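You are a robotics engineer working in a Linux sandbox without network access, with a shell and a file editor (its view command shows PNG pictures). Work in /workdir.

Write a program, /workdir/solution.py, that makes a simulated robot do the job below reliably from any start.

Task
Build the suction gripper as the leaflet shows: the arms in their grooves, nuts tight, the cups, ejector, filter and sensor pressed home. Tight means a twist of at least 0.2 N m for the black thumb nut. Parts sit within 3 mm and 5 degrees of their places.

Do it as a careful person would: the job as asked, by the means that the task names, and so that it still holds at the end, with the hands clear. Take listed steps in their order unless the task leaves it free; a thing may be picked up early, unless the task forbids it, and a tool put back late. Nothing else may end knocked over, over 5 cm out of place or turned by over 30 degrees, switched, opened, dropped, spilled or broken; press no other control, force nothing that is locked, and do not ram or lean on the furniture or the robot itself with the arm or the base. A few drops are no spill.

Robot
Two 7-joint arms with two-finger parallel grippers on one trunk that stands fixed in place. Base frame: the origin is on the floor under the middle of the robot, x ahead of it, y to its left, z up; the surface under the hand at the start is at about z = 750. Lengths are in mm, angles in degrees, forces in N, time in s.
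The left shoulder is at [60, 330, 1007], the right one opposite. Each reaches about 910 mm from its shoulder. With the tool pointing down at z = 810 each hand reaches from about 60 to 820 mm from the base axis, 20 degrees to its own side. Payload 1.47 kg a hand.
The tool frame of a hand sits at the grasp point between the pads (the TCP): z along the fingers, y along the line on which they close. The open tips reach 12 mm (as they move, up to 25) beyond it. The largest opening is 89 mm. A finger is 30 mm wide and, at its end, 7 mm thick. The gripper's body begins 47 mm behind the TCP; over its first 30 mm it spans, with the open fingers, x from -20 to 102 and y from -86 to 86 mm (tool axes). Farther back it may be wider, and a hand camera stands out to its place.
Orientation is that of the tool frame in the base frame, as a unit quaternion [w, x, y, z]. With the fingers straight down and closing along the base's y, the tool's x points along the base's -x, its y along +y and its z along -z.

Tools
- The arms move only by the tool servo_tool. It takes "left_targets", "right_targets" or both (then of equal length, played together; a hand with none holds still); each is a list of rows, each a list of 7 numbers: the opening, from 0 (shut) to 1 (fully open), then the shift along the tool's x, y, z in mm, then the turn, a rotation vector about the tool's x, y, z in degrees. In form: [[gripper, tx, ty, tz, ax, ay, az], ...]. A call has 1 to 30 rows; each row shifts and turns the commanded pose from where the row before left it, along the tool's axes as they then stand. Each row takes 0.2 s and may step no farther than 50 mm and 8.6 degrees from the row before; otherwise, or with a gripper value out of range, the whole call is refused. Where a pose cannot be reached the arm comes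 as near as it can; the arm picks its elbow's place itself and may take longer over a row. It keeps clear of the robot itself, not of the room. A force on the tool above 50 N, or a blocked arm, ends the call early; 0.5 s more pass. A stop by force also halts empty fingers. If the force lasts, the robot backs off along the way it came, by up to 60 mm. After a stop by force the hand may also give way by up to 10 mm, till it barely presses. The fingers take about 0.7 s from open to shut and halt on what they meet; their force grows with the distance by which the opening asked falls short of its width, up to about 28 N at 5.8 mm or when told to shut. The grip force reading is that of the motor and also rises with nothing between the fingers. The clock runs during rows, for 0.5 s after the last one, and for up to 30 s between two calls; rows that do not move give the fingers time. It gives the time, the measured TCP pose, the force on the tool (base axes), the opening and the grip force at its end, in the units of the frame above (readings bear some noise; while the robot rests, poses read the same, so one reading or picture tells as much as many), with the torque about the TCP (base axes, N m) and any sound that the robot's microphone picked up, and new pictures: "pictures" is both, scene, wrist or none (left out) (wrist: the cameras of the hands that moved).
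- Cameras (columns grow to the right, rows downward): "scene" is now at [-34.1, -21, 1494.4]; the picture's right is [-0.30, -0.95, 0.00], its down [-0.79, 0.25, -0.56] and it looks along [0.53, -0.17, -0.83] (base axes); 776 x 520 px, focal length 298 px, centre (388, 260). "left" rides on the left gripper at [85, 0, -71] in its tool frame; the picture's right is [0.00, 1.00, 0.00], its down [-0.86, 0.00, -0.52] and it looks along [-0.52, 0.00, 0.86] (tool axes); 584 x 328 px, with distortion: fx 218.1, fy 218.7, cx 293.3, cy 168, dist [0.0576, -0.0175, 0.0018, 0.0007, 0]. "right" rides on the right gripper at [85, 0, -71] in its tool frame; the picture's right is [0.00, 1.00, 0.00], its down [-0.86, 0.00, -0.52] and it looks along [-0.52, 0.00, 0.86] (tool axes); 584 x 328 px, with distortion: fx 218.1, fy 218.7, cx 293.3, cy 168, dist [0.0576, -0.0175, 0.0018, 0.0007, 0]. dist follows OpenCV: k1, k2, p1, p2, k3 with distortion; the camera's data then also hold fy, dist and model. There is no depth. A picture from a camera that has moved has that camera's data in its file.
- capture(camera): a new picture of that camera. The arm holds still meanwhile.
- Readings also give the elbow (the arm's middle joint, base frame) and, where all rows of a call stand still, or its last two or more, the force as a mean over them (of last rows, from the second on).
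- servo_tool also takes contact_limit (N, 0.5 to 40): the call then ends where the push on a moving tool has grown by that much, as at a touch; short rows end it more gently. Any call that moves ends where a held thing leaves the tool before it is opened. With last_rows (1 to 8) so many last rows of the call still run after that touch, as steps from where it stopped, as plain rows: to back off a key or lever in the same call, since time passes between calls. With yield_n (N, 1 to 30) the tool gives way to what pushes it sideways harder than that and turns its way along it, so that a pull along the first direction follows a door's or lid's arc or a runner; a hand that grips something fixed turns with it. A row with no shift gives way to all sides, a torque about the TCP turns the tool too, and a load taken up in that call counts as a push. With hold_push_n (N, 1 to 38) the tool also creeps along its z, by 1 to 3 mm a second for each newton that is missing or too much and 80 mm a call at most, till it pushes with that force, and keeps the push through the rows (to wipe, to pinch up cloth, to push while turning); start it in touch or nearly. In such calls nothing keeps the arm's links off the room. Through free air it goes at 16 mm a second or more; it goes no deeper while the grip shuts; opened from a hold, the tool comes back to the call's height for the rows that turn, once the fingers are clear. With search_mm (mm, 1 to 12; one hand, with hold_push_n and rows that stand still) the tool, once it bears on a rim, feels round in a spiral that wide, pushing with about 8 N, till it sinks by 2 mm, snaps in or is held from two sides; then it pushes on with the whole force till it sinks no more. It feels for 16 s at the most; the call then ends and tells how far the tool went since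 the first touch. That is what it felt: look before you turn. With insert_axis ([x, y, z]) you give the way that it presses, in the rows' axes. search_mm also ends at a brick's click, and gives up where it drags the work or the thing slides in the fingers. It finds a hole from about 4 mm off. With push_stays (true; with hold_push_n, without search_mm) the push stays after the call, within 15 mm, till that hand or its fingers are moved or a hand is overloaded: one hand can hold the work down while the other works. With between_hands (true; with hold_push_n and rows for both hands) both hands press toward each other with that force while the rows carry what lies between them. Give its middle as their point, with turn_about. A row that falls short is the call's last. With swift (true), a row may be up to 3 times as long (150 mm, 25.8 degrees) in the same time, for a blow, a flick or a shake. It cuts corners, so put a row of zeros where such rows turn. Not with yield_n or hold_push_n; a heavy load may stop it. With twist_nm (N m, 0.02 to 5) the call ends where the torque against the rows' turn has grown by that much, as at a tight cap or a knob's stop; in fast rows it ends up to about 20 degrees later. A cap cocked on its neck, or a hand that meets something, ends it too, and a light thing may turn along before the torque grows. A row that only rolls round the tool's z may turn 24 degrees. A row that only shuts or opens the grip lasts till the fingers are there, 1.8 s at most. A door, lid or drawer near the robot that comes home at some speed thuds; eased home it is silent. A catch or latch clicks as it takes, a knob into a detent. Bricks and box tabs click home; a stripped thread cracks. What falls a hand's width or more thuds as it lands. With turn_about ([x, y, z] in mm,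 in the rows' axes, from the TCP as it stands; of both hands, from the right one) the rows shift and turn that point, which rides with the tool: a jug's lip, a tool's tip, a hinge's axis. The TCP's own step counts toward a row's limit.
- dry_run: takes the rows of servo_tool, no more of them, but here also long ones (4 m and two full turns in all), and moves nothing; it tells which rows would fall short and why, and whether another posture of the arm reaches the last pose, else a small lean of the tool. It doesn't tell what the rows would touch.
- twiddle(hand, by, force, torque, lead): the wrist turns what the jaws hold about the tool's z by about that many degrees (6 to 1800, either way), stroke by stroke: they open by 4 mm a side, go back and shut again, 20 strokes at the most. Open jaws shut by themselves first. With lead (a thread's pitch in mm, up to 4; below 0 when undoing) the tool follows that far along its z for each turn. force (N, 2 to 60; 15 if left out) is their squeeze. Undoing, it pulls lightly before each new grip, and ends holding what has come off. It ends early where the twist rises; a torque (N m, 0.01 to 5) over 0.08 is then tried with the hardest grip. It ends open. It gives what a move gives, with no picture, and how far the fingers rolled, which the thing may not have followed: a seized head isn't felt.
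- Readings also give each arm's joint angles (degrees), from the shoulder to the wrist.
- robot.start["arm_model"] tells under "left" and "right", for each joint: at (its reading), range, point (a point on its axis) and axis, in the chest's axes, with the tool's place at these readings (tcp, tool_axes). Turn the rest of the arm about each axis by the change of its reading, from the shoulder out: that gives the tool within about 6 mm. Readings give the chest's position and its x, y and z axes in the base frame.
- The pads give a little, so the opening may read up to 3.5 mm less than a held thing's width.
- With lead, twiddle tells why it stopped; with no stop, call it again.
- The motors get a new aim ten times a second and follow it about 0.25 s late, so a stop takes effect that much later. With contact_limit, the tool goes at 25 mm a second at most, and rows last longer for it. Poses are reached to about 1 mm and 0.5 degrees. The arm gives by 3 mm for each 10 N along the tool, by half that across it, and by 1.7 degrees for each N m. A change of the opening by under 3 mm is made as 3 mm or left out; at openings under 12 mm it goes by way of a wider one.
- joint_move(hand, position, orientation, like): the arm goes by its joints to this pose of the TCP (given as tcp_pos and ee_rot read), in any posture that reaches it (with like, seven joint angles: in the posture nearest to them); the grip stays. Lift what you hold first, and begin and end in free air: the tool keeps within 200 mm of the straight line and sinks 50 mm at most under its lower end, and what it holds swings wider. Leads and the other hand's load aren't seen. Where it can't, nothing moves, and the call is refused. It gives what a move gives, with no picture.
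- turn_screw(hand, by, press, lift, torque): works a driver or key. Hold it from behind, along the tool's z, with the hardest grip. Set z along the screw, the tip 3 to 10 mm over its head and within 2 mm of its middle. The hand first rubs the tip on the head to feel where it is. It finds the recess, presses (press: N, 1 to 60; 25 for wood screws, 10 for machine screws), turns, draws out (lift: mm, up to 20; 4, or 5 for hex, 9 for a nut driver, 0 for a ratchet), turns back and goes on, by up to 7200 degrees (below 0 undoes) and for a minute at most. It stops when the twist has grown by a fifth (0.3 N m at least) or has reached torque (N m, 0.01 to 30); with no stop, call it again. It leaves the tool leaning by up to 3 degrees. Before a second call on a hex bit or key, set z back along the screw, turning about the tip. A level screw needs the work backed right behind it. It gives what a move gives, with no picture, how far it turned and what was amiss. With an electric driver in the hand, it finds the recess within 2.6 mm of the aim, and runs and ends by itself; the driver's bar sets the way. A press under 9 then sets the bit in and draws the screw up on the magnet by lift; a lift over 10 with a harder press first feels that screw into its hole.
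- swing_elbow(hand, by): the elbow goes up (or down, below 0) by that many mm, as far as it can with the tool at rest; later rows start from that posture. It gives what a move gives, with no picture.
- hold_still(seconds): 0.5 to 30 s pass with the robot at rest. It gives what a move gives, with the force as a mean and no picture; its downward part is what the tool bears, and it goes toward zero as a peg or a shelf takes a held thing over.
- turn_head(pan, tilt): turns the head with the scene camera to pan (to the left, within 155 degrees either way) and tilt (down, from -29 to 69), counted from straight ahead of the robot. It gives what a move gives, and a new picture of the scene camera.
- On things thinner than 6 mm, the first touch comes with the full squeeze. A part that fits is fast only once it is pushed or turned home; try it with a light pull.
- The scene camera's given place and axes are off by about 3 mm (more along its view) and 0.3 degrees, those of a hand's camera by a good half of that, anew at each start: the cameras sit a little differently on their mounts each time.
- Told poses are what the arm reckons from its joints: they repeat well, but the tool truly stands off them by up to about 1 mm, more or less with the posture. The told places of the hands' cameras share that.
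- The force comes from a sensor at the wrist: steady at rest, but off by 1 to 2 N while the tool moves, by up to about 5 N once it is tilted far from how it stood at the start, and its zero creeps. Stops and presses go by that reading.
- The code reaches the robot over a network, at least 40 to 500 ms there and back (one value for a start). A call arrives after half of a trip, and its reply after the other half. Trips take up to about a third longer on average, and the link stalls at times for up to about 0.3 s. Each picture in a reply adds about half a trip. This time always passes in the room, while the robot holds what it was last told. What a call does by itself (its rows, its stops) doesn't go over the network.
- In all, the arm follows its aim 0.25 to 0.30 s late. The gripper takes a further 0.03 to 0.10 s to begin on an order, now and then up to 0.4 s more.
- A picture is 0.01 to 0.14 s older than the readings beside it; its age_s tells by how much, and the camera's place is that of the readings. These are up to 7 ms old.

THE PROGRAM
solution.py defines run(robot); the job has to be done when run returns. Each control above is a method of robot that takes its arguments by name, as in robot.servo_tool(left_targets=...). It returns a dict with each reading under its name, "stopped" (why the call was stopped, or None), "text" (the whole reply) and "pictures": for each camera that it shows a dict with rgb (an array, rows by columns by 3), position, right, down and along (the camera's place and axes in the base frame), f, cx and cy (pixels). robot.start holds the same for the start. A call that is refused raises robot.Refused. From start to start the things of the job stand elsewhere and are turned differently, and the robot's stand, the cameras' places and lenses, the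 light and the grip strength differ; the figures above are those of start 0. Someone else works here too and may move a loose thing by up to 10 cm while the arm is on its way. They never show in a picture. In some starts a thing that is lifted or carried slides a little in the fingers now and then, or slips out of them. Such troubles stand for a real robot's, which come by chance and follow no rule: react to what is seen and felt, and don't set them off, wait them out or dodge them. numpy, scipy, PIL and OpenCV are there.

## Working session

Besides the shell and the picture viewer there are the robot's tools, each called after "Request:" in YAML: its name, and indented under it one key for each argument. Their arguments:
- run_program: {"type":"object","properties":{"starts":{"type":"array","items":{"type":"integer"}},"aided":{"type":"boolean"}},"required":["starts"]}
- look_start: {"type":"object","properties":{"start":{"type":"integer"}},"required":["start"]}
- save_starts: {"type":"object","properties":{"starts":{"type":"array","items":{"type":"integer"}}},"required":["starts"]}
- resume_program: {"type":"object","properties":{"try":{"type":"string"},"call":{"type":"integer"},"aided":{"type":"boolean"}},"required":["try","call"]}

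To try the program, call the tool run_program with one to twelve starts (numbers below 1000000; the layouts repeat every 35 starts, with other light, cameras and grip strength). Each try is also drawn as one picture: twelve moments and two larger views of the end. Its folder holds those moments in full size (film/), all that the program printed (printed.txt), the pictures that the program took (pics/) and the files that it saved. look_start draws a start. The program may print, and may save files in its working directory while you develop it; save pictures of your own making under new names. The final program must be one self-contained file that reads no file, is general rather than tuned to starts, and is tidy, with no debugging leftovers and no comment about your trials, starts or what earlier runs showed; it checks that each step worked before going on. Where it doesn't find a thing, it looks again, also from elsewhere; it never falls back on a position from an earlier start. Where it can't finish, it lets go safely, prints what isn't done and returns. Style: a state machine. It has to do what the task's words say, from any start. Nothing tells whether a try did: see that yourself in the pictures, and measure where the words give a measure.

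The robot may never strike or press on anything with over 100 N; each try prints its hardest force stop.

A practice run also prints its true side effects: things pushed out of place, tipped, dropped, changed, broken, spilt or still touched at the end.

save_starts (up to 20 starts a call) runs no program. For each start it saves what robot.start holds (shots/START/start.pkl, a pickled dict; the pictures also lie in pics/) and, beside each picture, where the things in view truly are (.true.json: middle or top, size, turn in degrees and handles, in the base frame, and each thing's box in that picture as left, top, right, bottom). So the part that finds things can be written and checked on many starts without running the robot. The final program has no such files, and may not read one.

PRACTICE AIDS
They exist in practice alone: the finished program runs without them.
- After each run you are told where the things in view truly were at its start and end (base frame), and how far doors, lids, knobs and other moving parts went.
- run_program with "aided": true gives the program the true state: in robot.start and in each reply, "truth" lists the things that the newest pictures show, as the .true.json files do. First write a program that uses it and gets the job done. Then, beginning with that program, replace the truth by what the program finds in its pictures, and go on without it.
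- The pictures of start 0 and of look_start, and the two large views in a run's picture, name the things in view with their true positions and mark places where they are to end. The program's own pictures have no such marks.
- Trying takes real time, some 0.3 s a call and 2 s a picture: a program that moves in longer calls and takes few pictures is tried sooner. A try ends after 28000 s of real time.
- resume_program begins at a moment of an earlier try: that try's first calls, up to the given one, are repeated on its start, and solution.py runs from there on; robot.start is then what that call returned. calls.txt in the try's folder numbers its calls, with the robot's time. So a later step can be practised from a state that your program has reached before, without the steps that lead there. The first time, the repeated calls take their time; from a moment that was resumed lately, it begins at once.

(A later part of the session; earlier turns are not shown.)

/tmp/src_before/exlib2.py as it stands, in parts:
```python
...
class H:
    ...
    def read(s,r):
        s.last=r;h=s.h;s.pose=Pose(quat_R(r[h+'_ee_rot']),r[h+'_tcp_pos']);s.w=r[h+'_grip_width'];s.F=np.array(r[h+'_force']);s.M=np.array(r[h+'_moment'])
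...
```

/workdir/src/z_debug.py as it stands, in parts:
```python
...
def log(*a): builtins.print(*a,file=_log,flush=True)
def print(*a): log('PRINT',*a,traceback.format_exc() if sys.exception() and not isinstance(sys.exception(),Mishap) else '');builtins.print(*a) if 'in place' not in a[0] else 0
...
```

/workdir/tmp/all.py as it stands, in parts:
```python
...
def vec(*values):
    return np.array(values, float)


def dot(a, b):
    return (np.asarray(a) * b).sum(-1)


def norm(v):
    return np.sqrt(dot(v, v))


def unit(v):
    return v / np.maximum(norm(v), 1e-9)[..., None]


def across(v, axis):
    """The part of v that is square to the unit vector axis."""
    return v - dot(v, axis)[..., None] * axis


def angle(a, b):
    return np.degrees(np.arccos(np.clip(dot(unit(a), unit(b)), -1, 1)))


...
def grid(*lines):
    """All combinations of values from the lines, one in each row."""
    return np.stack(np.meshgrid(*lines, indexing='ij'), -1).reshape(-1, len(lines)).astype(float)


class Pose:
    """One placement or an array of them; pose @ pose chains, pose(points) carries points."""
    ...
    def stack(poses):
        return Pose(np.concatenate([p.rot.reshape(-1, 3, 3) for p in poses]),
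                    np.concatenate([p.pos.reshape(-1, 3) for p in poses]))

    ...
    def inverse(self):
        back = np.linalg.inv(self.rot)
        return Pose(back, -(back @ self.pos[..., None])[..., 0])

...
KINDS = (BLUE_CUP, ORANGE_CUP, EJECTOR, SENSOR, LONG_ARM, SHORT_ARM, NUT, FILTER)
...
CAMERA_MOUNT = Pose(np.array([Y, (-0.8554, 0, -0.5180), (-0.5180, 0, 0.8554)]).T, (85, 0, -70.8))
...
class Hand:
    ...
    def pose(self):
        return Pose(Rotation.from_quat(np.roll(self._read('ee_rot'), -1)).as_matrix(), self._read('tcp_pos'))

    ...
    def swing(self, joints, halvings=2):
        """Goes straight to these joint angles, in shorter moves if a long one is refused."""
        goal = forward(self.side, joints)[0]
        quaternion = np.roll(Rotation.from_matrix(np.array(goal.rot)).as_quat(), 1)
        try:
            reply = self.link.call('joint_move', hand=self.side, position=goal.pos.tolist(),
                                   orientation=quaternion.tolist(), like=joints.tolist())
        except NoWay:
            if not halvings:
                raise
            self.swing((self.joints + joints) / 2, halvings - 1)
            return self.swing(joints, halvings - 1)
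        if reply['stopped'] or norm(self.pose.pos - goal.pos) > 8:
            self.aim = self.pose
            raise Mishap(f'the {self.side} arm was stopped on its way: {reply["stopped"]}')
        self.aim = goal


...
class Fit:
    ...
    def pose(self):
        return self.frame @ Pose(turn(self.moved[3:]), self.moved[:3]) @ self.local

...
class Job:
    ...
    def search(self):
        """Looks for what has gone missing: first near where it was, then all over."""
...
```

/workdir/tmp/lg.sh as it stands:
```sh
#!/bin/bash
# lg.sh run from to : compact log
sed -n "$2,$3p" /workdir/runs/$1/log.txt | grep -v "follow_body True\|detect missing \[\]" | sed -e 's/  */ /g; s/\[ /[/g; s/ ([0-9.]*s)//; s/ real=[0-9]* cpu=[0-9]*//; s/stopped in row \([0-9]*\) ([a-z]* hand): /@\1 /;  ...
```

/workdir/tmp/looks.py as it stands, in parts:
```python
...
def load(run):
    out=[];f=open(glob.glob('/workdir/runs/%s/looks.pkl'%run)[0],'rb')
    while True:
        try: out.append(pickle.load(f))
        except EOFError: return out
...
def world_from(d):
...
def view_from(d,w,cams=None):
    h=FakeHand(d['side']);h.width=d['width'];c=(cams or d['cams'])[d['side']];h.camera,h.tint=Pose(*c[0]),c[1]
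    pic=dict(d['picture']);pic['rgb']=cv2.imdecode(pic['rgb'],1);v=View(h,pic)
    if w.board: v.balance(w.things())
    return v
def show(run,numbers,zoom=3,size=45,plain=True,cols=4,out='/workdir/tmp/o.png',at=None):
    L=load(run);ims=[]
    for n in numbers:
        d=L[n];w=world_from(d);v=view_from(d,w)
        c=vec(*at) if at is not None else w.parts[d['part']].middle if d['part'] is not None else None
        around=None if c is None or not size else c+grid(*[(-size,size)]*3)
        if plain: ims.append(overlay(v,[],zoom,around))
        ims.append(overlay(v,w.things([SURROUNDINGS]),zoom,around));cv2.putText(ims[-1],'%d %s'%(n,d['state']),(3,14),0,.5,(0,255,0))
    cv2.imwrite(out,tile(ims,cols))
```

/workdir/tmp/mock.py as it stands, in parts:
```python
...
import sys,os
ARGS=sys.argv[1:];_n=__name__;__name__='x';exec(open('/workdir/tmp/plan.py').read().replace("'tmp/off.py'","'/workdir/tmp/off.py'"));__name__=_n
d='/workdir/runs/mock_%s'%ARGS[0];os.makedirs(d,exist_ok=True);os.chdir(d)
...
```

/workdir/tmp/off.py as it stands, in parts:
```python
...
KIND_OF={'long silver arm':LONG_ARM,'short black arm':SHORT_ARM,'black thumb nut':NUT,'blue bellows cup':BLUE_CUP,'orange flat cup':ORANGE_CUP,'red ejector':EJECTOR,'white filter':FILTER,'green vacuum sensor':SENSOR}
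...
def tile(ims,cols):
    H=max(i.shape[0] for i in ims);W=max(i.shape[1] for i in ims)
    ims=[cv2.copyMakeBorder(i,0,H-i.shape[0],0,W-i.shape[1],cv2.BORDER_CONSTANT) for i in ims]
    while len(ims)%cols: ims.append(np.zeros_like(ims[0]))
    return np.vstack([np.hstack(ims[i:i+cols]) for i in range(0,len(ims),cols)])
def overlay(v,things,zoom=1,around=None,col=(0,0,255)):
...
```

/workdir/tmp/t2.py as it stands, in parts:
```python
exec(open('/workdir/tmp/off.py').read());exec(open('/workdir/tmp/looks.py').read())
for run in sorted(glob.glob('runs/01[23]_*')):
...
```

```bash
cd /workdir && cat > tmp/t3.py <<'E'
# error of held estimates along the camera's ray, by kind and start
exec(open('/workdir/tmp/off.py').read());exec(open('/workdir/tmp/looks.py').read())
rows=collections.defaultdict(list)
for run in sorted(glob.glob('runs/014_*')):
    run=run[5:];prev=None
    for n,d in enumerate(load(run)):
        if d['held'] is None or d['part'] is None: prev=None;continue
        k,p,_=d['parts'][d['part']];k=KINDS[k];pose=Pose(*p);m=pose(k.solid.middle)
        T=[t for t in d['truth'] if KIND_OF.get(t['name']) is k and 'centre' in t]
        if not T: continue
        t=min(T,key=lambda t:norm(m-t['centre']));e=m-t['centre']
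        if norm(e)>7 or k.is_arm and t['tilt']>10: continue
        ray=unit(m-np.array(d['picture']['position']));prev=0 if prev is None else prev+1
        rows[k.name,run[9:],d['side'][0]].append((prev,dot(e,ray),norm(across(e,ray))))
for k in KINDS:
    s=''
    for key,v in rows.items():
        if key[0]==k.name:
            v=np.array(v);a=v[v[:,0]==0];b=v[v[:,0]>=3]
            s+=' %s%s:%.1f/%.1f'%(key[1],key[2],a[:,1].mean() if len(a) else 99,b[:,1].mean() if len(b) else 99)
    al=np.vstack([v for key,v in rows.items() if key[0]==k.name]);a=al[al[:,0]==0];b=al[al[:,0]>=3]
    print(k.name,'prior %.2f+-%.2f (across %.2f) late %.2f+-%.2f (across %.2f)'%(a[:,1].mean(),a[:,1].std(),np.median(a[:,2]),b[:,1].mean(),b[:,1].std(),np.median(b[:,2])));print('   ',s.replace('99.0','-'))
E
python tmp/t3.py
```

```text
blue cup prior -0.23+-1.15 (across 1.04) late -0.27+-1.41 (across 0.94)
     13r:0.4/-1.4 16l:-1.1/- 20r:-0.5/0.5 20l:1.1/2.4 27r:-0.5/-0.0 27l:-0.3/0.5 32r:0.3/1.6 34r:-0.2/0.0 35r:-1.1/- 36r:-0.2/-0.8 43r:-0.9/-1.3 43l:-2.4/-1.3 46r:-0.9/-2.2 58r:0.2/-0.6
orange cup prior -0.47+-0.89 (across 0.92) late 0.61+-1.19 (across 0.85)
     13r:-0.1/0.7 20r:-0.8/0.8 27r:-0.7/0.8 32r:0.3/1.0 34r:0.6/1.1 36r:-1.1/1.0 43r:-1.4/-1.5 46r:-1.4/-1.1 58r:0.4/1.8
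ejector prior 0.01+-1.14 (across 0.81) late 0.88+-1.86 (across 1.08)
     13r:0.0/1.7 20r:0.2/3.1 27r:0.9/- 27l:-1.4/0.8 34r:1.1/1.2 34l:-0.4/2.0 43r:-0.8/- 43l:-1.7/1.9 46r:-0.0/-1.3 58l:-0.7/- 58r:0.4/2.9
sensor prior -0.15+-0.39 (across 0.98) late -0.18+-0.98 (across 0.78)
     13r:0.3/-0.1 20r:-0.1/-0.4 20l:-0.3/- 27r:-0.1/0.5 36r:-0.6/-0.6
long arm prior -0.97+-1.00 (across 1.09) late 0.18+-0.73 (across 1.12)
     13l:-1.2/-0.3 16l:-0.9/0.9 20l:-0.7/-0.1 20r:-0.6/0.8 27l:-0.3/0.7 27r:-0.4/0.5 30l:2.2/- 30r:-1.1/0.1 32l:-2.1/-0.1 32r:1.0/1.4 34l:-1.2/- 34r:-1.2/- 35r:-1.2/-1.0 36l:-1.2/0.4 36r:-0.5/0.4 43l:-1.9/-0.5 43r:-0.4/0.3 46r:-1.6/- 46l:-1.7/-0.3 58l:-1.7/1.3
short arm prior -0.40+-0.89 (across 1.26) late 1.56+-2.21 (across 0.82)
     13l:-0.8/0.6 20r:0.1/6.1 27r:-0.1/0.7 30l:-0.4/0.5 32r:0.7/3.3 34l:-0.8/- 34r:1.0/0.9 35l:-1.8/- 35r:0.6/-0.8 36r:-0.6/-0.6 43r:-0.9/-0.9 46l:-1.6/0.6 58l:-1.6/1.0
thumb nut prior -0.47+-0.69 (across 1.02) late -0.05+-1.59 (across 0.79)
     13l:-0.7/-0.4 13r:-0.2/-1.6 20r:0.1/-0.2 27r:0.1/0.2 30l:0.1/1.0 30r:-0.0/-0.7 32r:0.1/1.6 34r:-0.0/-0.5 35r:-1.3/-0.8 36r:-0.9/1.1 43r:-0.9/-0.9 46l:-2.1/1.6 46r:-0.7/-1.6 58l:-0.8/-0.1 58r:-0.3/-0.3
filter prior -0.17+-1.21 (across 0.73) late 0.34+-2.35 (across 1.04)
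     13r:0.5/1.4 20r:1.1/0.8 27l:-0.0/0.4 34r:0.1/- 34l:-1.5/- 46r:-1.1/-1.4
```

```bash
cd /workdir && cat > tmp/mounts.py <<'E'
# one line for each mount attempt
import re,glob,sys
for f in sorted(glob.glob('/workdir/runs/%s_*/log.txt'%sys.argv[1])):
    L=open(f).read().split('\n');st=f.split('start')[1].split('/')[0]
    for i,l in enumerate(L):
        if not l.startswith('MOUNT'): continue
        j=next(j for j in range(i+1,len(L)) if L[j][:1].isupper() and not L[j].startswith('PRINT'))
        B=L[i+1:j];pl=next(x for x in L[i::-1] if x.strip().startswith('place'))
        k=max([n for n,x in enumerate(B) if 'line_up' in x],default=0);tr=[x for x in B[:k+1] if 'trace' in x]
        name=pl.split(' tilt')[0].strip()[6:];kind=tr[-1].split(' q')[0].strip()[6:] if tr else '?'
        if not re.search(sys.argv[2],kind): continue
        e=re.search(r'true err (\[.*\]) tilt (\d+)',tr[-1]) if tr else None
        went=[re.search(r'touch: (\[.*?\])',x).group(1) for x in B if 'since the first' in x]
        snap=[re.search(r'F (\[.*?\])',B[n-1]).group(1).split()[-1][:-1] for n,x in enumerate(B) if 'snap' in x]
        after=[x for x in L[j:j+25] if 'follow_part' in x][:1];pr=[x[6:] for x in B if x.startswith('PRINT')]
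        print(st,i,name[:14],kind[:8] if kind[:4] not in name else '',re.search(r'(left|right) c.*? (lean \d+)',pl).group(2),e and e.group(1),'went',*went,'snap',*snap,'|',*(pr or [re.sub(r'.*?\[','[',a,1).split('(')[0] for a in after]))
E
python tmp/mounts.py 014 'ejector|filter|sensor' | sed 's/  */ /g; s/\[ /[/g' | cut -c1-150
```

```text
13 982 ejector lean 28 [1.7 -0.8 -0.4] went [1.2, -0.2, -5.2] snap 13.6 | [-0.1 0.1 0.7] 0.8 
13 1087 socket filter lean 36 [-10.2 -3.1 -8.3] went snap |
13 1315 filter lean 0 [-0.4 -0.5 0.9] went [0.6, 0.5, -5.3] snap 17.4 | [0. 0.2 0.8] 1.0 
13 1385 sensor lean 31 [0.1 -0.5 0.1] went [-0.8, -3.8, -3.5] snap 30.5 | [-0.2 0.1 0.6] 1.5 
20 1304 ejector lean 29 [3.7 -1.1 -0.8] went [1.6, -0.6, -5.0] snap 14.7 | [0.2 0.1 0.5] 0.4 
20 1372 socket filter lean 60 [-0. -0.5 0.6] went snap |
20 1411 filter lean 2 [-0.6 -1.9 -0.6] went [-2.6, -9.5, -2.8] snap |
20 1502 sensor lean 31 [-0. -2.4 1.4] went [-2.4, -7.2, -5.7] snap | [-2.7 -0. -6.2] 34.2 
20 1697 sensor lean 31 [3.1 -4.6 5.3] went [0.1, 1.0, -2.8] snap 28.9 | [0.2 0.2 1.1] 2.1 
27 967 ejector lean 34 [3.1 1.5 -2.1] went snap | [0.2 0. 6.7] 6.3 
27 1078 filter lean 32 [0.8 2.5 35.8] went snap | the filter met something over its place. 
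27 1156 filter lean 0 [-0.4 0.5 -0.7] went [-2.3, 0.8, -4.1] snap | [-0. -0.1 5.5] 4.5 
27 1357 sensor lean 31 [0.5 -0.7 -0.3] went [1.9, -1.1, -5.6] snap 25.4 | [-0. 0.2 0.5] 0.8 
34 993 ejector lean 31 [2.9 -0.1 0.1] went [-4.7, -9.9, -8.2] snap | [0.1 0. -1.7] 26.3 
34 1074 socket ejector lean 44 [-1.4 0.5 -0.1] went snap |
34 1202 ejector lean 30 [1.7 -0.3 1. ] went [0.6, -3.5, -4.8] snap | [-0.5 -0.1 5.3] 4.0 
34 1296 socket filter lean 39 [-3.2 0.8 29.4] went snap | the filter met something over its place. 
34 1380 filter lean 37 [8.5 -25.8 -16.3] went snap | [2.2 -0.2 -5. ] 0.8 
34 1502 filter lean 29 [-5.8 8. 3.4] went [1.2, -2.6, -2.3] snap | the filter did not go in. 
34 1534 filter lean 35 [-8.6 -32.1 34.6] went snap | [2.3 0.2 -5.5] 36.7 
36 1222 socket sensor lean 46 [-0.6 1.4 0.1] went [0.8, -0.5, -0.5] snap |
43 1031 ejector lean 29 [2.4 0.9 -0.2] went [-7.9, -14.4, -5.7] snap | [0.1 0. -9.8] 24.6 
46 45 socket ejector lean 44 [-1.2 1.8 -0.2] went [2.7, 1.4, -0.7] snap |
46 1003 ejector lean 2 [-0.4 1.7 1.4] went [1.7, 1.8, -3.2] snap 17.6 | [0.2 -0.3 0.4] 2.4 
46 1073 filter lean 30 [2.9 -5.9 23.6] went snap | the filter met something over its place. 
46 1154 filter lean 14 [-2.7 7.7 -5.1] went snap | [2. 0.1 -0.5] 27.1 
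58 1114 ejector lean 30 [2.5 -1.2 -1.2] went [4.4, -0.1, -5.6] snap | [-0.1 -0.1 -9.8] 28.7 /workdir/tmp/mounts.py:16: DeprecationWarning: 'count' is passed as positional argument
  print(st,i,name[:14],kind[:8] if kind[:4] not in name else '',re.search(r'(left|right) c.*? (lean \d+)',pl).group(2),e and e.group(1),'went',*went,'snap',*snap,'|',*(pr or [re.sub(r'.*?\[','[',a,1).split('(')[0] for a in after]))
```

```bash
cd /workdir && sed -i "s/a,1).split/a,count=1).split/" tmp/mounts.py; python tmp/mounts.py 014 'nut|arm' | sed 's/  */ /g; s/\[ /[/g; s/ snap//; s/went |/|/; s/thumb nu//; s/long arm//;s/short ar//' | cut -c1-120
```

```text
13 159 right arm  lean 30 [1.1 0.3 0.2] | [0.6 -0.2 -0.1] 0.3 
13 211 middle arm  lean 15 [0.3 -0.1 0.1] | [0.3 -0.3 -0.1] 0.8 
13 265 left nut  lean 1 [-0.2 -0.2 0.3] | [0. 0. 6.1] 0.8 
13 349 right nut  lean 1 [0.4 -0.1 1.3] | [-0.2 -0.1 6.2] 1.1 
13 430 middle nut  lean 15 [0.6 -0.3 2.1] | [0.2 -0.2 5.9] 1.1 
16 103 left arm  lean 1 [-1.4 -0.4 0.2] | [0.1 -0.1 0.3] 0.3 
20 115 left arm  lean 16 [0.2 0. -0.1] | [-0.2 0.1 0. ] 0.1 
20 168 right arm  lean 16 [0.8 0.4 -1. ] | [0.1 -0.1 0. ] 0.2 
20 220 middle arm  lean 31 [1.7 0.1 -5.4] went [1.1, -0.1, -27.4] | [0.4 0.1 -0.1] 0.6 
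20 281 left nut  lean 13 [0.4 -0.4 0.8] | [0.2 0. 6.3] 0.5 
20 361 right nut  lean 1 [0.3 -0.6 0.2] | [0. 0.3 6.2] 0.8 
20 441 middle nut  lean 1 [-0.4 -0.4 -0.4] | [0.1 0.1 6. ] 0.9 
27 143 left arm  lean 0 [-0. -0. -0.8] went [0.5, 1.4, -14.0] | [0.4 0.1 0.1] 0.2 
27 197 right arm  lean 16 [1.4 0. -1.2] went [-0.4, -1.0, -13.4] | [0.6 -0.3 -0.2] 0.5 
27 250 middle arm  lean 1 [-0.4 0.3 -1.5] | [-0.1 -0.2 0.3] 1.0 
27 304 left nut  lean 0 [0.5 0.3 -0.4] | [-0. -0.1 5.8] 0.5 
27 385 right nut  lean 0 [-0. 0.7 -0.7] | [-0. -0.2 5.6] 0.2 
27 468 middle nut  lean 1 [0.6 0.6 -7.5] went [-0.5, -0.1, -0.8] | [-0.1 -0.3 5.4] 0.2 
30 179 left arm  lean 1 [0.1 0.5 0.5] | [-0.1 0. -0. ] 0.4 
30 236 right arm  lean 16 [-0.8 0.3 0.5] | [0.3 -0. 0.1] 0.1 
30 289 middle arm  lean 16 [-0.6 -0.4 -0.1] | [-0.2 -0.7 -0.5] 0.9 
30 347 left nut  lean 1 [-1.4 -0.5 -0.4] | [0.3 -0.1 6. ] 1.0 
30 426 right nut  lean 0 [-0.2 0.3 0.8] | [-0.1 -0.3 5.7] 0.9 
30 510 middle nut  lean 15 [5.7 10.6 -6.6] | [0.1 -3.8 -10.6] 27.8 
32 47 left arm  lean 17 [-0.5 -1.5 0.5] went [-2.1, 0.0, -0.2] | [-0.2 -0.1 -0.1] 0.6 
32 142 right arm  lean 1 [-1. 0.5 -1. ] went [-0.6, -0.6, -13.7] | [-0. -0.1 0.1] 0.2 
32 257 middle arm  lean 3 [-2.3 0.3 -2.2] went [-1.5, -0.3, -13.8] | [-0.1 -0.2 -0.1] 0.6 
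32 318 left nut  lean 1 [-1.1 0.4 -1.4] | [0.2 0. 6.3] 1.2 
32 400 right nut  lean 1 [-0.8 1.2 -1.2] went [-0.4, 0.3, -2.0] | [-0.1 0.2 6.1] 0.4 
32 499 middle nut  lean 1 [-1.3 1.3 -0.4] | [0.1 0.2 6.2] 1.2 
34 129 right arm  lean 0 [-25.6 -0.3 1.4] went [2.2, -1.8, -25.8] | [0.2 -0.4 -0.1] 1.1 
34 265 middle arm  lean 1 [-0.6 0.5 -0.7] went [-0.1, -0.7, -14.0] | [0.2 -0.4 -0.4] 0.5 
34 318 left nut  lean 16 [0.2 1.2 1.3] | [-0.2 -0.3 6. ] 0.7 
34 402 right nut  lean 1 [0.1 1.6 -0.7] went [-0.4, 0.1, -0.4] | [-0.1 0.1 6.8] 1.2 
34 482 middle nut  lean 1 [-0.5 1.4 0.5] | [-0.1 -0. 5.6] 0.5 
35 177 left arm  lean 16 [1.7 0.1 0.9] | [0.7 0. 0. ] 0.4 
35 621 right arm  lean 1 [0.4 -0.3 0.5] went [-0.9, -0.2, -14.0] | [-0.5 -0.1 -0.2] 0.4 
35 675 middle arm  lean 1 [0.7 -0.7 0.3] | [0.5 -0.1 0.2] 0.3 
35 726 left nut  lean 1 [1.7 -0.2 1.7] | [-0.1 -0.2 6.3] 0.9 
35 806 right nut  lean 1 [-4.4 -6.4 -13.8] | [0.2 -0.1 -16.7] 2.8 
35 890 right nut  lean 0 [1.7 -0.4 1.5] | [-0.2 -0.2 6.2] 0.3 
36 48 left arm  lean 1 [-0.7 0.3 0.2] | [0.2 -0.1 0.2] 0.3 
36 102 right arm  lean 17 [1.3 0.4 -0.6] | [0.3 -0. 0. ] 0.3 
36 165 middle arm  lean 15 [0.1 0.1 0.8] | [0.5 -0.4 -0.3] 0.7 
36 219 left nut  lean 0 [0.6 0.4 0.3] | [-0.3 0.1 6.4] 1.0 
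36 303 right nut  lean 1 [-9.6 -8.7 -5.8] | [1. 0.4 -19.1] 4.0 
36 592 right nut  lean 1 [-1. -0.3 -5.1] | [0. -0.1 6.1] 0.7 
36 687 middle nut  lean 16 [-0.1 0.8 1. ] | [0.1 -0.1 6. ] 0.8 
43 107 left arm  lean 0 [0.5 -0. 0.7] | [0.2 -0.1 0. ] 0.2 
43 160 right arm  lean 16 [0.8 -0.3 -0.1] went [-0.2, -0.4, -12.5] | [0.4 0.1 0. ] 0.3 
43 213 middle arm  lean 15 [1.2 -0.8 0.5] | [-0. 0. -0.2] 0.7 
43 266 left nut  lean 1 [0.3 -0. 0.4] | [-0.1 0. 6.2] 0.9 
43 347 right nut  lean 1 [1.3 -0.6 0.6] went [-2.0, -0.3, -0.8] | [-0.1 -0.3 6. ] 0.5 
43 427 middle nut  lean 1 [2.4 -0.5 -1.1] | [-0.1 -0. 6.2] 0.6 
46 189 left arm  lean 0 [-1.2 -1.3 -0.2] went [-1.3, 0.0, -13.8] | [-0. -0.1 -0.1] 0.3 
46 242 right arm  lean 30 [-0.3 -1.3 0.9] | [0.4 -0.2 0.2] 0.3 
46 299 middle arm  lean 15 [-0.9 -1.1 -0.4] | [-0.3 -0.4 0.7] 0.5 
46 351 left nut  lean 31 [0.6 -1.9 0.7] | [0.2 0.3 5.8] 0.5 
46 432 right nut  lean 0 [1.3 0.9 1.3] | [-0.3 -0.3 5.9] 0.5 
46 514 middle nut  lean 1 [1.1 0.5 1. ] | [-0.2 -0.2 5.4] 0.9 
58 46 left arm  lean 0 [-0.7 -1. 0. ] went [-1.2, 0.0, -14.3] | [-0.6 -0. 0.2] 0.3 
58 131 right arm  lean 30 [-0.3 -0.5 -2.2] | [-0.4 0. 0.3] 0.4 
58 183 middle arm  lean 17 [-0.5 -0.4 -1. ] | [0.3 -0.6 -0.4] 0.7 
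58 269 left nut  lean 0 [-0.8 -0.7 0.4] went [-0.2, 0.1, -0.2] | [0.1 -0. 6.2] 0.6 
58 374 right nut  lean 1 [0.2 -1.1 0.9] | [-0.1 -0.2 5.8] 0.6 
58 457 middle nut  lean 1 [0.3 -1.8 0.6] | [0. 0. 6.3] 0.5 
```

```bash
cd /workdir && python - <<'E'
import re,glob
# cups: tilt at first straighten look, last, and at verify (est / true)
for f in sorted(glob.glob('/workdir/runs/014_*/log.txt')):
    L=open(f).read().split('\n');st=f.split('start')[1].split('/')[0];out=[];state=None;after=False
    for i,l in enumerate(L):
        if l[:1].isupper() and not l.startswith('PRINT'): state=l.split()[0]
        if 'follow_part' in l and ' cup ' in l and state!='INSPECT':
            t=re.search(r'true err (\[.*\]) tilt (\d+)',L[i-1]);e=l.split(']')[1].split()[0]
            out.append('%s%s/%s'%(state[0],e,t and t.group(2))+(' |' if state=='VERIFY' else ''))
    if out: print(st,*out)
E
python tmp/mounts.py 014 'cup' | sed 's/  */ /g; s/\[ /[/g; s/went //' | awk '{for(i=1;i<=NF;i++) if($i=="snap") printf "%s ",$(i+1)}'
```

```text
13 M1.1/1 V0.7/1 | M1.2/1 V1.2/1 | M0.9/0 V0.3/1 | M2.0/2 M0.5/0 V0.7/0 | M0.4/1 V0.5/1 | M0.3/1 V0.4/1 |
20 M0.7/1 V1.1/1 | V31.7/47 | V6.5/85 | S10.2/85 V31.9/45 | V31.2/44 | M0.8/1 V0.6/1 | M0.2/0 V0.4/0 | M1.0/1 V0.3/1 | M0.7/1 V0.2/1 | M2.8/3 M0.3/1 V0.2/1 |
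27 M0.8/0 V0.5/0 | M0.4/0 V0.6/0 | M0.3/0 V0.7/0 | M0.2/0 V0.3/0 | M0.6/1 V0.3/1 | M8.9/11 M1.3/2 V2.1/2 |
32 M0.8/1 V1.0/1 | M0.4/1 V0.4/1 | M0.5/1 V0.9/0 | M0.6/0 V0.6/0 | M0.5/1 V1.2/1 | M0.6/1 V1.0/1 |
34 M0.2/1 V0.5/1 | M0.2/1 V1.1/1 | M0.2/1 V0.8/1 | M0.6/0 V1.3/0 | M1.1/1 V0.8/1 | M0.5/1 V0.1/1 |
36 M1.4/1 V1.8/1 | M1.7/2 M0.4/1 V0.5/1 | M1.7/2 M0.7/1 V1.2/1 | M1.2/2 V2.0/2 | M1.0/0 V0.3/0 | M0.4/1 V0.4/1 |
43 M1.1/3 V3.3/3 | F2.3/3 F1.3/1 V1.7/1 | M1.2/1 V1.0/1 | M0.9/1 V1.1/1 | M1.7/2 M0.4/0 V0.6/0 | M0.4/1 V0.7/1 | M1.1/1 V0.4/1 |
46 M0.5/1 V0.6/0 | M0.9/2 V2.7/2 | M1.8/2 M1.0/2 V2.0/2 | M0.6/1 V2.0/1 | M0.6/1 V0.6/1 | M0.4/1 V0.6/1 |
58 M0.3/1 V0.9/1 | M1.0/0 V0.6/0 | M1.5/2 V1.5/2 | M11.4/9 V5.4/7 | F4.9/6 F0.6/1 V1.0/1 | M1.3/1 V0.4/1 | M0.5/2 V1.2/2 |
8.5 11.4 7.7 10.4 7.4 | 11.8 | | | | 8.1 | 7.4 8.5 11.3 10.2 9.9 9.6 9.5 11.9 | 10.2 9.1 9.7 10.1 10.7 8.8 12.1 8.5 8.3 11.2 8.1 8.4 12.1 12.5 9.5 12.6 | 8.8 8.7 | 8.7 8.6 12.4 9.4 11.6 9.2 8.4 8.5 9.6 10.3 | 10.6 | 31.6 12.6 8.3 
```

```bash
cd /workdir && for x in "30 510" "35 806" "36 303" "46 1073" "27 1078" "13 1087" "34 1296" "34 129" "20 220" "27 468"; do set -- $x; echo == $x; tmp/lg.sh 014_start$1 $(($2-12)) $(($2+24)) | grep "trace\|look\|^[A-Z]" | sed 's/est .*\] tilt \([0-9.]*\) yaw.*| true/t\1/; s/ yaw.*//; s/trace [a-z]* \?[a-z]* q/q/; s/ t=.*//; s/#[0-9]* look /L/' | tr '\n' ' ' | cut -c1-600; echo; done
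```

```text
== 30 510
CARRY  L78  q0.5 t3.9 err [-1. 0.1 0.6] tilt 0  q0.9 t0.5 err [-1.9 -0.8 0.9] tilt 0 MOUNT  L79  q0.7 t0.2 err [-0.7 0. 0.9] tilt 0  q0.7 t0.2 err [-0.5 0.3 0.7] tilt 0  L80  q0.6 t0.1 err [-1.3 -0.8 0.4] tilt 0  q0.9 t1.1 err [-1.3 -0.9 0.4] tilt 0  L81  q0.7 t1.2 err [-0.8 0.1 0.9] tilt 1  q1.4 t28.8 err [2.8 6.5 -11.7] tilt 1  L82  q0.9 t13.5 err [6.1 11.7 -3. ] tilt 27  q1.2 t31.6 err [6.5 12.4 -0.1] tilt 27 

== 35 806
CARRY  L143  q0.8 t0.6 err [2.1 1. 1.8] tilt 2  q0.8 t0.6 err [2.2 1.1 2. ] tilt 2 MOUNT  L144  q0.7 t1.0 err [1.5 -0. 1.1] tilt 2  q0.6 t0.7 err [1.5 0. 1.2] tilt 2  L145  q0.9 t9.0 err [-0.1 -0.7 -2.1] tilt 1  q1.3 t44.1 err [-1.9 -2.2 -9.4] tilt 1  L146  q2.2 t29.8 err [-1.7 -2.4 -0.9] tilt 32  L147  q0.7 t3.7 err [1.3 -1. 0.9] tilt 3  q0.5 t3.5 err [1.3 -1. 1. ] tilt 3 

== 36 303
CARRY  L45  q1.0 t0.6 err [-0.3 1. 0.9] tilt 0  q1.0 t0.8 err [-0.3 1. 1. ] tilt 0 MOUNT  L46  q0.1 t0.5 err [0.3 0.6 0.3] tilt 1  q0.4 t40.3 err [1.7 -0.6 -6.5] tilt 1  L47  q2.6 t18.8 err [-3.8 -4. -2.2] tilt 30  L48  q1.7 t12.1 err [-0.6 -0.1 0.7] tilt 11  L49  q1.0 t25.4 err [-0.9 -0.4 -6.4] tilt 1  q1.2 t17.2 err [-6.6 -6. -16. ] tilt 1  L50 

== 46 1073
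CARRY  L143  q1.7 t88.7 err [-0.2 -0. 2. ] tilt 89 MOUNT  L144  q0.4 t0.5 err [-1.3 0.3 0.4] tilt 1  q0.4 t56.1 err [2.9 -5.9 23.6] tilt 1  L145  q0.5 t1.3 err [-4.2 -1.2 -0.3] tilt 1  q0.9 t83.9 err [-4.6 5.6 -11.3] tilt 1 PRINT the filter met something over its place.  RECOVER CARRY  L146  q1.7 t76.9 err [-4. 4.8 -0.1] tilt 20 SET_DOWN  L147 

== 27 1078
CARRY  L138  q1.8 t91.3 err [0.4 1.2 -0.8] tilt 93 MOUNT  L139  q0.8 t31.4 err [7. -16.7 14.6] tilt 1  q1.1 t4.3 err [5. -16. 21.5] tilt 1  L140  q0.8 t31.3 err [4.9 -5.8 34.7] tilt 6  q0.8 t53.9 err [0.8 2.5 35.8] tilt 6  L141  q1.1 t41.4 err [4.1 -8.4 -8.8] tilt 36 PRINT the filter met something over its place.  RECOVER CARRY  L142  q0.9 t17.4 err [3.6 -5.2 20.4] tilt 2 

== 13 1087
GRASP CARRY  L138  q1.5 t95.2 err [-0.2 -3.5 -7.1] tilt 90 MOUNT  L139  q0.3 t49.9 err [-4.3 -4.3 25.1] tilt 5  q1.0 t70.3 err [2.7 -0.5 29. ] tilt 5  L140  q0.2 t42.6 err [-4.1 1.4 -12.7] tilt 65  q1.2 t71.1 err [-0.9 -0.9 -21.5] tilt 65  L141  q0.9 t60.9 err [-14.3 -5.3 29.4] tilt 6  q1.1 t86.5 err [-7.4 -2.4 29.4] tilt 6  L142  q1.7 t6.9 err [-12.1 -4.2 -16.2] tilt 80  L143  q1.6 t22.4 err [-10.2 -3.1 -8.3] tilt 87 

== 34 1296
GRASP CARRY  L166  q1.9 t98.0 err [-1.2 3.5 -4.2] tilt 90 MOUNT  L167  q0.6 t11.3 err [8.8 0.3 20.4] tilt 8  q1.3 t79.3 err [-3.2 0.8 29.4] tilt 8  L168  q0.4 t41.1 err [-2.8 3.6 -14.2] tilt 71  q1.9 t89.4 err [9.3 1.1 -16.1] tilt 71 PRINT the filter met something over its place.  RECOVER CARRY  L169  q0.2 t41.0 err [-18.1 -1. 21.4] tilt 12  q1.5 t82.4 err [-0.2 1.4 26.8] tilt 12 MOUNT  L170 

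== 34 129
GRASP CARRY  L21  q1.3 t0.1 err [-0.6 0.8 -0.8] tilt 0 MOUNT  L22  q0.9 t22.6 err [-1.8 1. 4.3] tilt 25  q1.1 t24.2 err [-1.1 1. 1.7] tilt 25  L23  q0.3 t1.5 err [-0.6 1.2 5.4] tilt 3  q1.2 t41.4 err [-13. 1.4 2. ] tilt 3  L24  q1.5 t50.9 err [-24.1 0.9 3.3] tilt 0  L25  q1.4 t56.2 err [-24.7 -0. 1.5] tilt 0  L26 

== 20 220
GRASP CARRY  L32  q1.3 t1.2 err [1.2 -0.4 -0.8] tilt 0 MOUNT  L33  q1.0 t0.7 err [2.4 -0.5 -5.3] tilt 1  q0.9 t2.6 err [6.8 0.1 -13.9] tilt 1  L34  q1.0 t1.0 err [2.3 -1. -5.8] tilt 1  q0.9 t1.2 err [3.4 -0.8 -7.1] tilt 1  L35  q1.0 t1.7 err [2.9 -0.7 -5.4] tilt 0  L36  q1.0 t0.6 err [2.5 0.1 -6.6] tilt 2  q0.9 t0.3 err [1.7 0.1 -5.4] tilt 2 

== 27 468
CARRY  L64  q0.7 t0.9 err [0.6 0.7 -0. ] tilt 1  q0.7 t0.5 err [0.8 0.7 0.1] tilt 1 MOUNT  L65  q0.1 t0.5 err [0.7 0.4 0.1] tilt 1  q0.1 t2.0 err [-1.1 -0. -1.6] tilt 1  L66  q0.0 t29.2 err [1.9 0.8 -4.3] tilt 1  q-0.0 t35.1 err [-1.2 0.1 -12.8] tilt 1  L67  q-0.2 t5.2 err [-0.2 0.4 -1.9] tilt 1  q-0.0 t20.8 err [0.6 0.6 -7.5] tilt 1 
```

```bash
cd /workdir && cat > tmp/t4.py <<'E'
# true movement of held parts in the tool's frame
exec(open('/workdir/tmp/off.py').read());exec(open('/workdir/tmp/looks.py').read())
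np.set_printoptions(precision=0);total=0
for run in sorted(glob.glob('runs/%s_*'%sys.argv[1])):
    run=run[5:];first=None
    for n,d in enumerate(load(run)):
        if d['held'] is None or d['part'] is None: first=None;continue
        k,p,_=d['parts'][d['part']];k=KINDS[k];pose=Pose(*p);pic=d['picture']
        tool=Pose(np.stack([pic['right'],pic['down'],pic['along']],1),pic['position'])@CAMERA_MOUNT.inverse()
        T=[t for t in d['truth'] if KIND_OF.get(t['name']) is k and 'centre' in t]
        if not T: continue
        if first is None: first=Pose(*d['held']);n0=n;said=False;total+=1
        want=tool@first;m=want(k.solid.middle)
        t=min(T,key=lambda t:norm(m-t['centre']));e=tool.rot.T@(t['centre']-m);dt=t['tilt']-angle(want.axis,Z)
        if k.is_arm and t['tilt']>10: e*=0
        if (norm(e)>3.2 or abs(dt)>4) and not said: said=True;print(run[9:],k.name,'look',n,'(+%d)'%(n-n0),d['state'],'moved',e,'tilt',t['tilt'],'vs %.0f'%angle(want.axis,Z),'w',d['width'],'tool tilt %.0f'%angle(tool.axis,-Z))
print(total)
E
python tmp/t4.py 014
```

```text
13 long arm look 15 (+1) mount moved [-1. -1. 56.] tilt 0 vs 0 w 9.9 tool tilt 0
13 blue cup look 89 (+2) mount moved [ 0. -1. -3.] tilt 1 vs 2 w 28.5 tool tilt 15
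13 orange cup look 108 (+1) mount moved [ 1. -2. -1.] tilt 6 vs 0 w 24.0 tool tilt 15
20 blue cup look 89 (+0) carry moved [ 6.  1. -2.] tilt 47 vs 71 w 29.2 tool tilt 56
20 blue cup look 112 (+0) carry moved [ 7.  1. -4.] tilt 45 vs 71 w 29.2 tool tilt 56
20 blue cup look 120 (+0) carry moved [ 7.  2. -7.] tilt 44 vs 68 w 29.6 tool tilt 53
20 sensor look 202 (+0) carry moved [ 1. -1.  0.] tilt 97 vs 92 w 24.1 tool tilt 17
27 short arm look 18 (+0) carry moved [ 0. -0. -0.] tilt 48 vs 52 w 12.5 tool tilt 7
27 orange cup look 117 (+1) mount moved [-1. -1. -2.] tilt 9 vs 0 w 24.3 tool tilt 15
27 ejector look 129 (+4) mount moved [-1. -0.  3.] tilt 5 vs 2 w 17.6 tool tilt 32
27 filter look 142 (+4) carry moved [-1.  1. -0.] tilt 2 vs 7 w 21.8 tool tilt 36
30 long arm look 21 (+0) carry moved [-0. -0.  0.] tilt 33 vs 45 w 12.4 tool tilt 15
30 long arm look 27 (+0) carry moved [-0. -0.  0.] tilt 71 vs 93 w 12.4 tool tilt 48
32 long arm look 11 (+0) carry moved [-1. -2.  3.] tilt 0 vs 1 w 19.9 tool tilt 16
32 short arm look 33 (+0) carry moved [-0.  0.  0.] tilt 90 vs 96 w 12.2 tool tilt 51
34 long arm look 22 (+1) mount moved [-0.  0.  0.] tilt 25 vs 0 w 19.9 tool tilt 0
34 thumb nut look 43 (+0) carry moved [-1. -1. -0.] tilt 54 vs 50 w 26.0 tool tilt 35
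34 ejector look 146 (+0) carry moved [ 2.  1. -3.] tilt 2 vs 1 w 18.4 tool tilt 1
34 filter look 190 (+1) set_down moved [2. 1. 3.] tilt 99 vs 88 w 22.0 tool tilt 32
34 filter look 195 (+3) mount moved [ 1.  0. -1.] tilt 8 vs 2 w 21.7 tool tilt 28
35 long arm look 42 (+0) carry moved [0. 0. 0.] tilt 93 vs 99 w 14.4 tool tilt 9
35 long arm look 110 (+0) carry moved [0. 0. 0.] tilt 92 vs 106 w 15.2 tool tilt 16
35 long arm look 115 (+0) carry moved [-0. -0.  0.] tilt 76 vs 96 w 12.4 tool tilt 51
36 long arm look 13 (+2) mount moved [ 1. -0.  3.] tilt 0 vs 1 w 20.0 tool tilt 1
36 sensor look 172 (+1) mount moved [-2.  0.  3.] tilt 2 vs 1 w 23.7 tool tilt 46
46 long arm look 18 (+0) carry moved [-0.  0.  0.] tilt 46 vs 50 w 12.5 tool tilt 20
46 blue cup look 111 (+1) mount moved [-1.  0. -4.] tilt 0 vs 0 w 19.8 tool tilt 0
199
```

```bash
cd /workdir && cat > tmp/held.py <<'E'
# crops of held looks with the grasp-time pose drawn: python tmp/held.py "[('014_start27',139),...]"
exec(open('/workdir/tmp/off.py').read());exec(open('/workdir/tmp/looks.py').read())
ims=[]
for run,n in eval(sys.argv[1]):
    L=load(run);d=L[n];m=n
    while L[m-1]['held'] is not None: m-=1
    w=world_from(d);v=view_from(d,w);p=w.parts[d['part']];p.pose=v.tool@Pose(*L[m]['held'])
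    around=v.tool(vec(0,0,20)+grid(*[(-27,27)]*3))
    ims+=[overlay(v,[],2,around),overlay(v,[p.thing],2,around)];cv2.putText(ims[-1],'%s %d'%(run[9:],n),(3,14),0,.5,(0,255,0))
cv2.imwrite('/workdir/tmp/o.png',tile(ims,6))
E
python tmp/held.py "[('014_start27',139),('014_start13',139),('014_start46',144),('014_start30',81),('014_start35',145),('014_start36',46),('014_start27',66),('014_start20',33),('014_start43',137)]"
```

```text
(no output)
```

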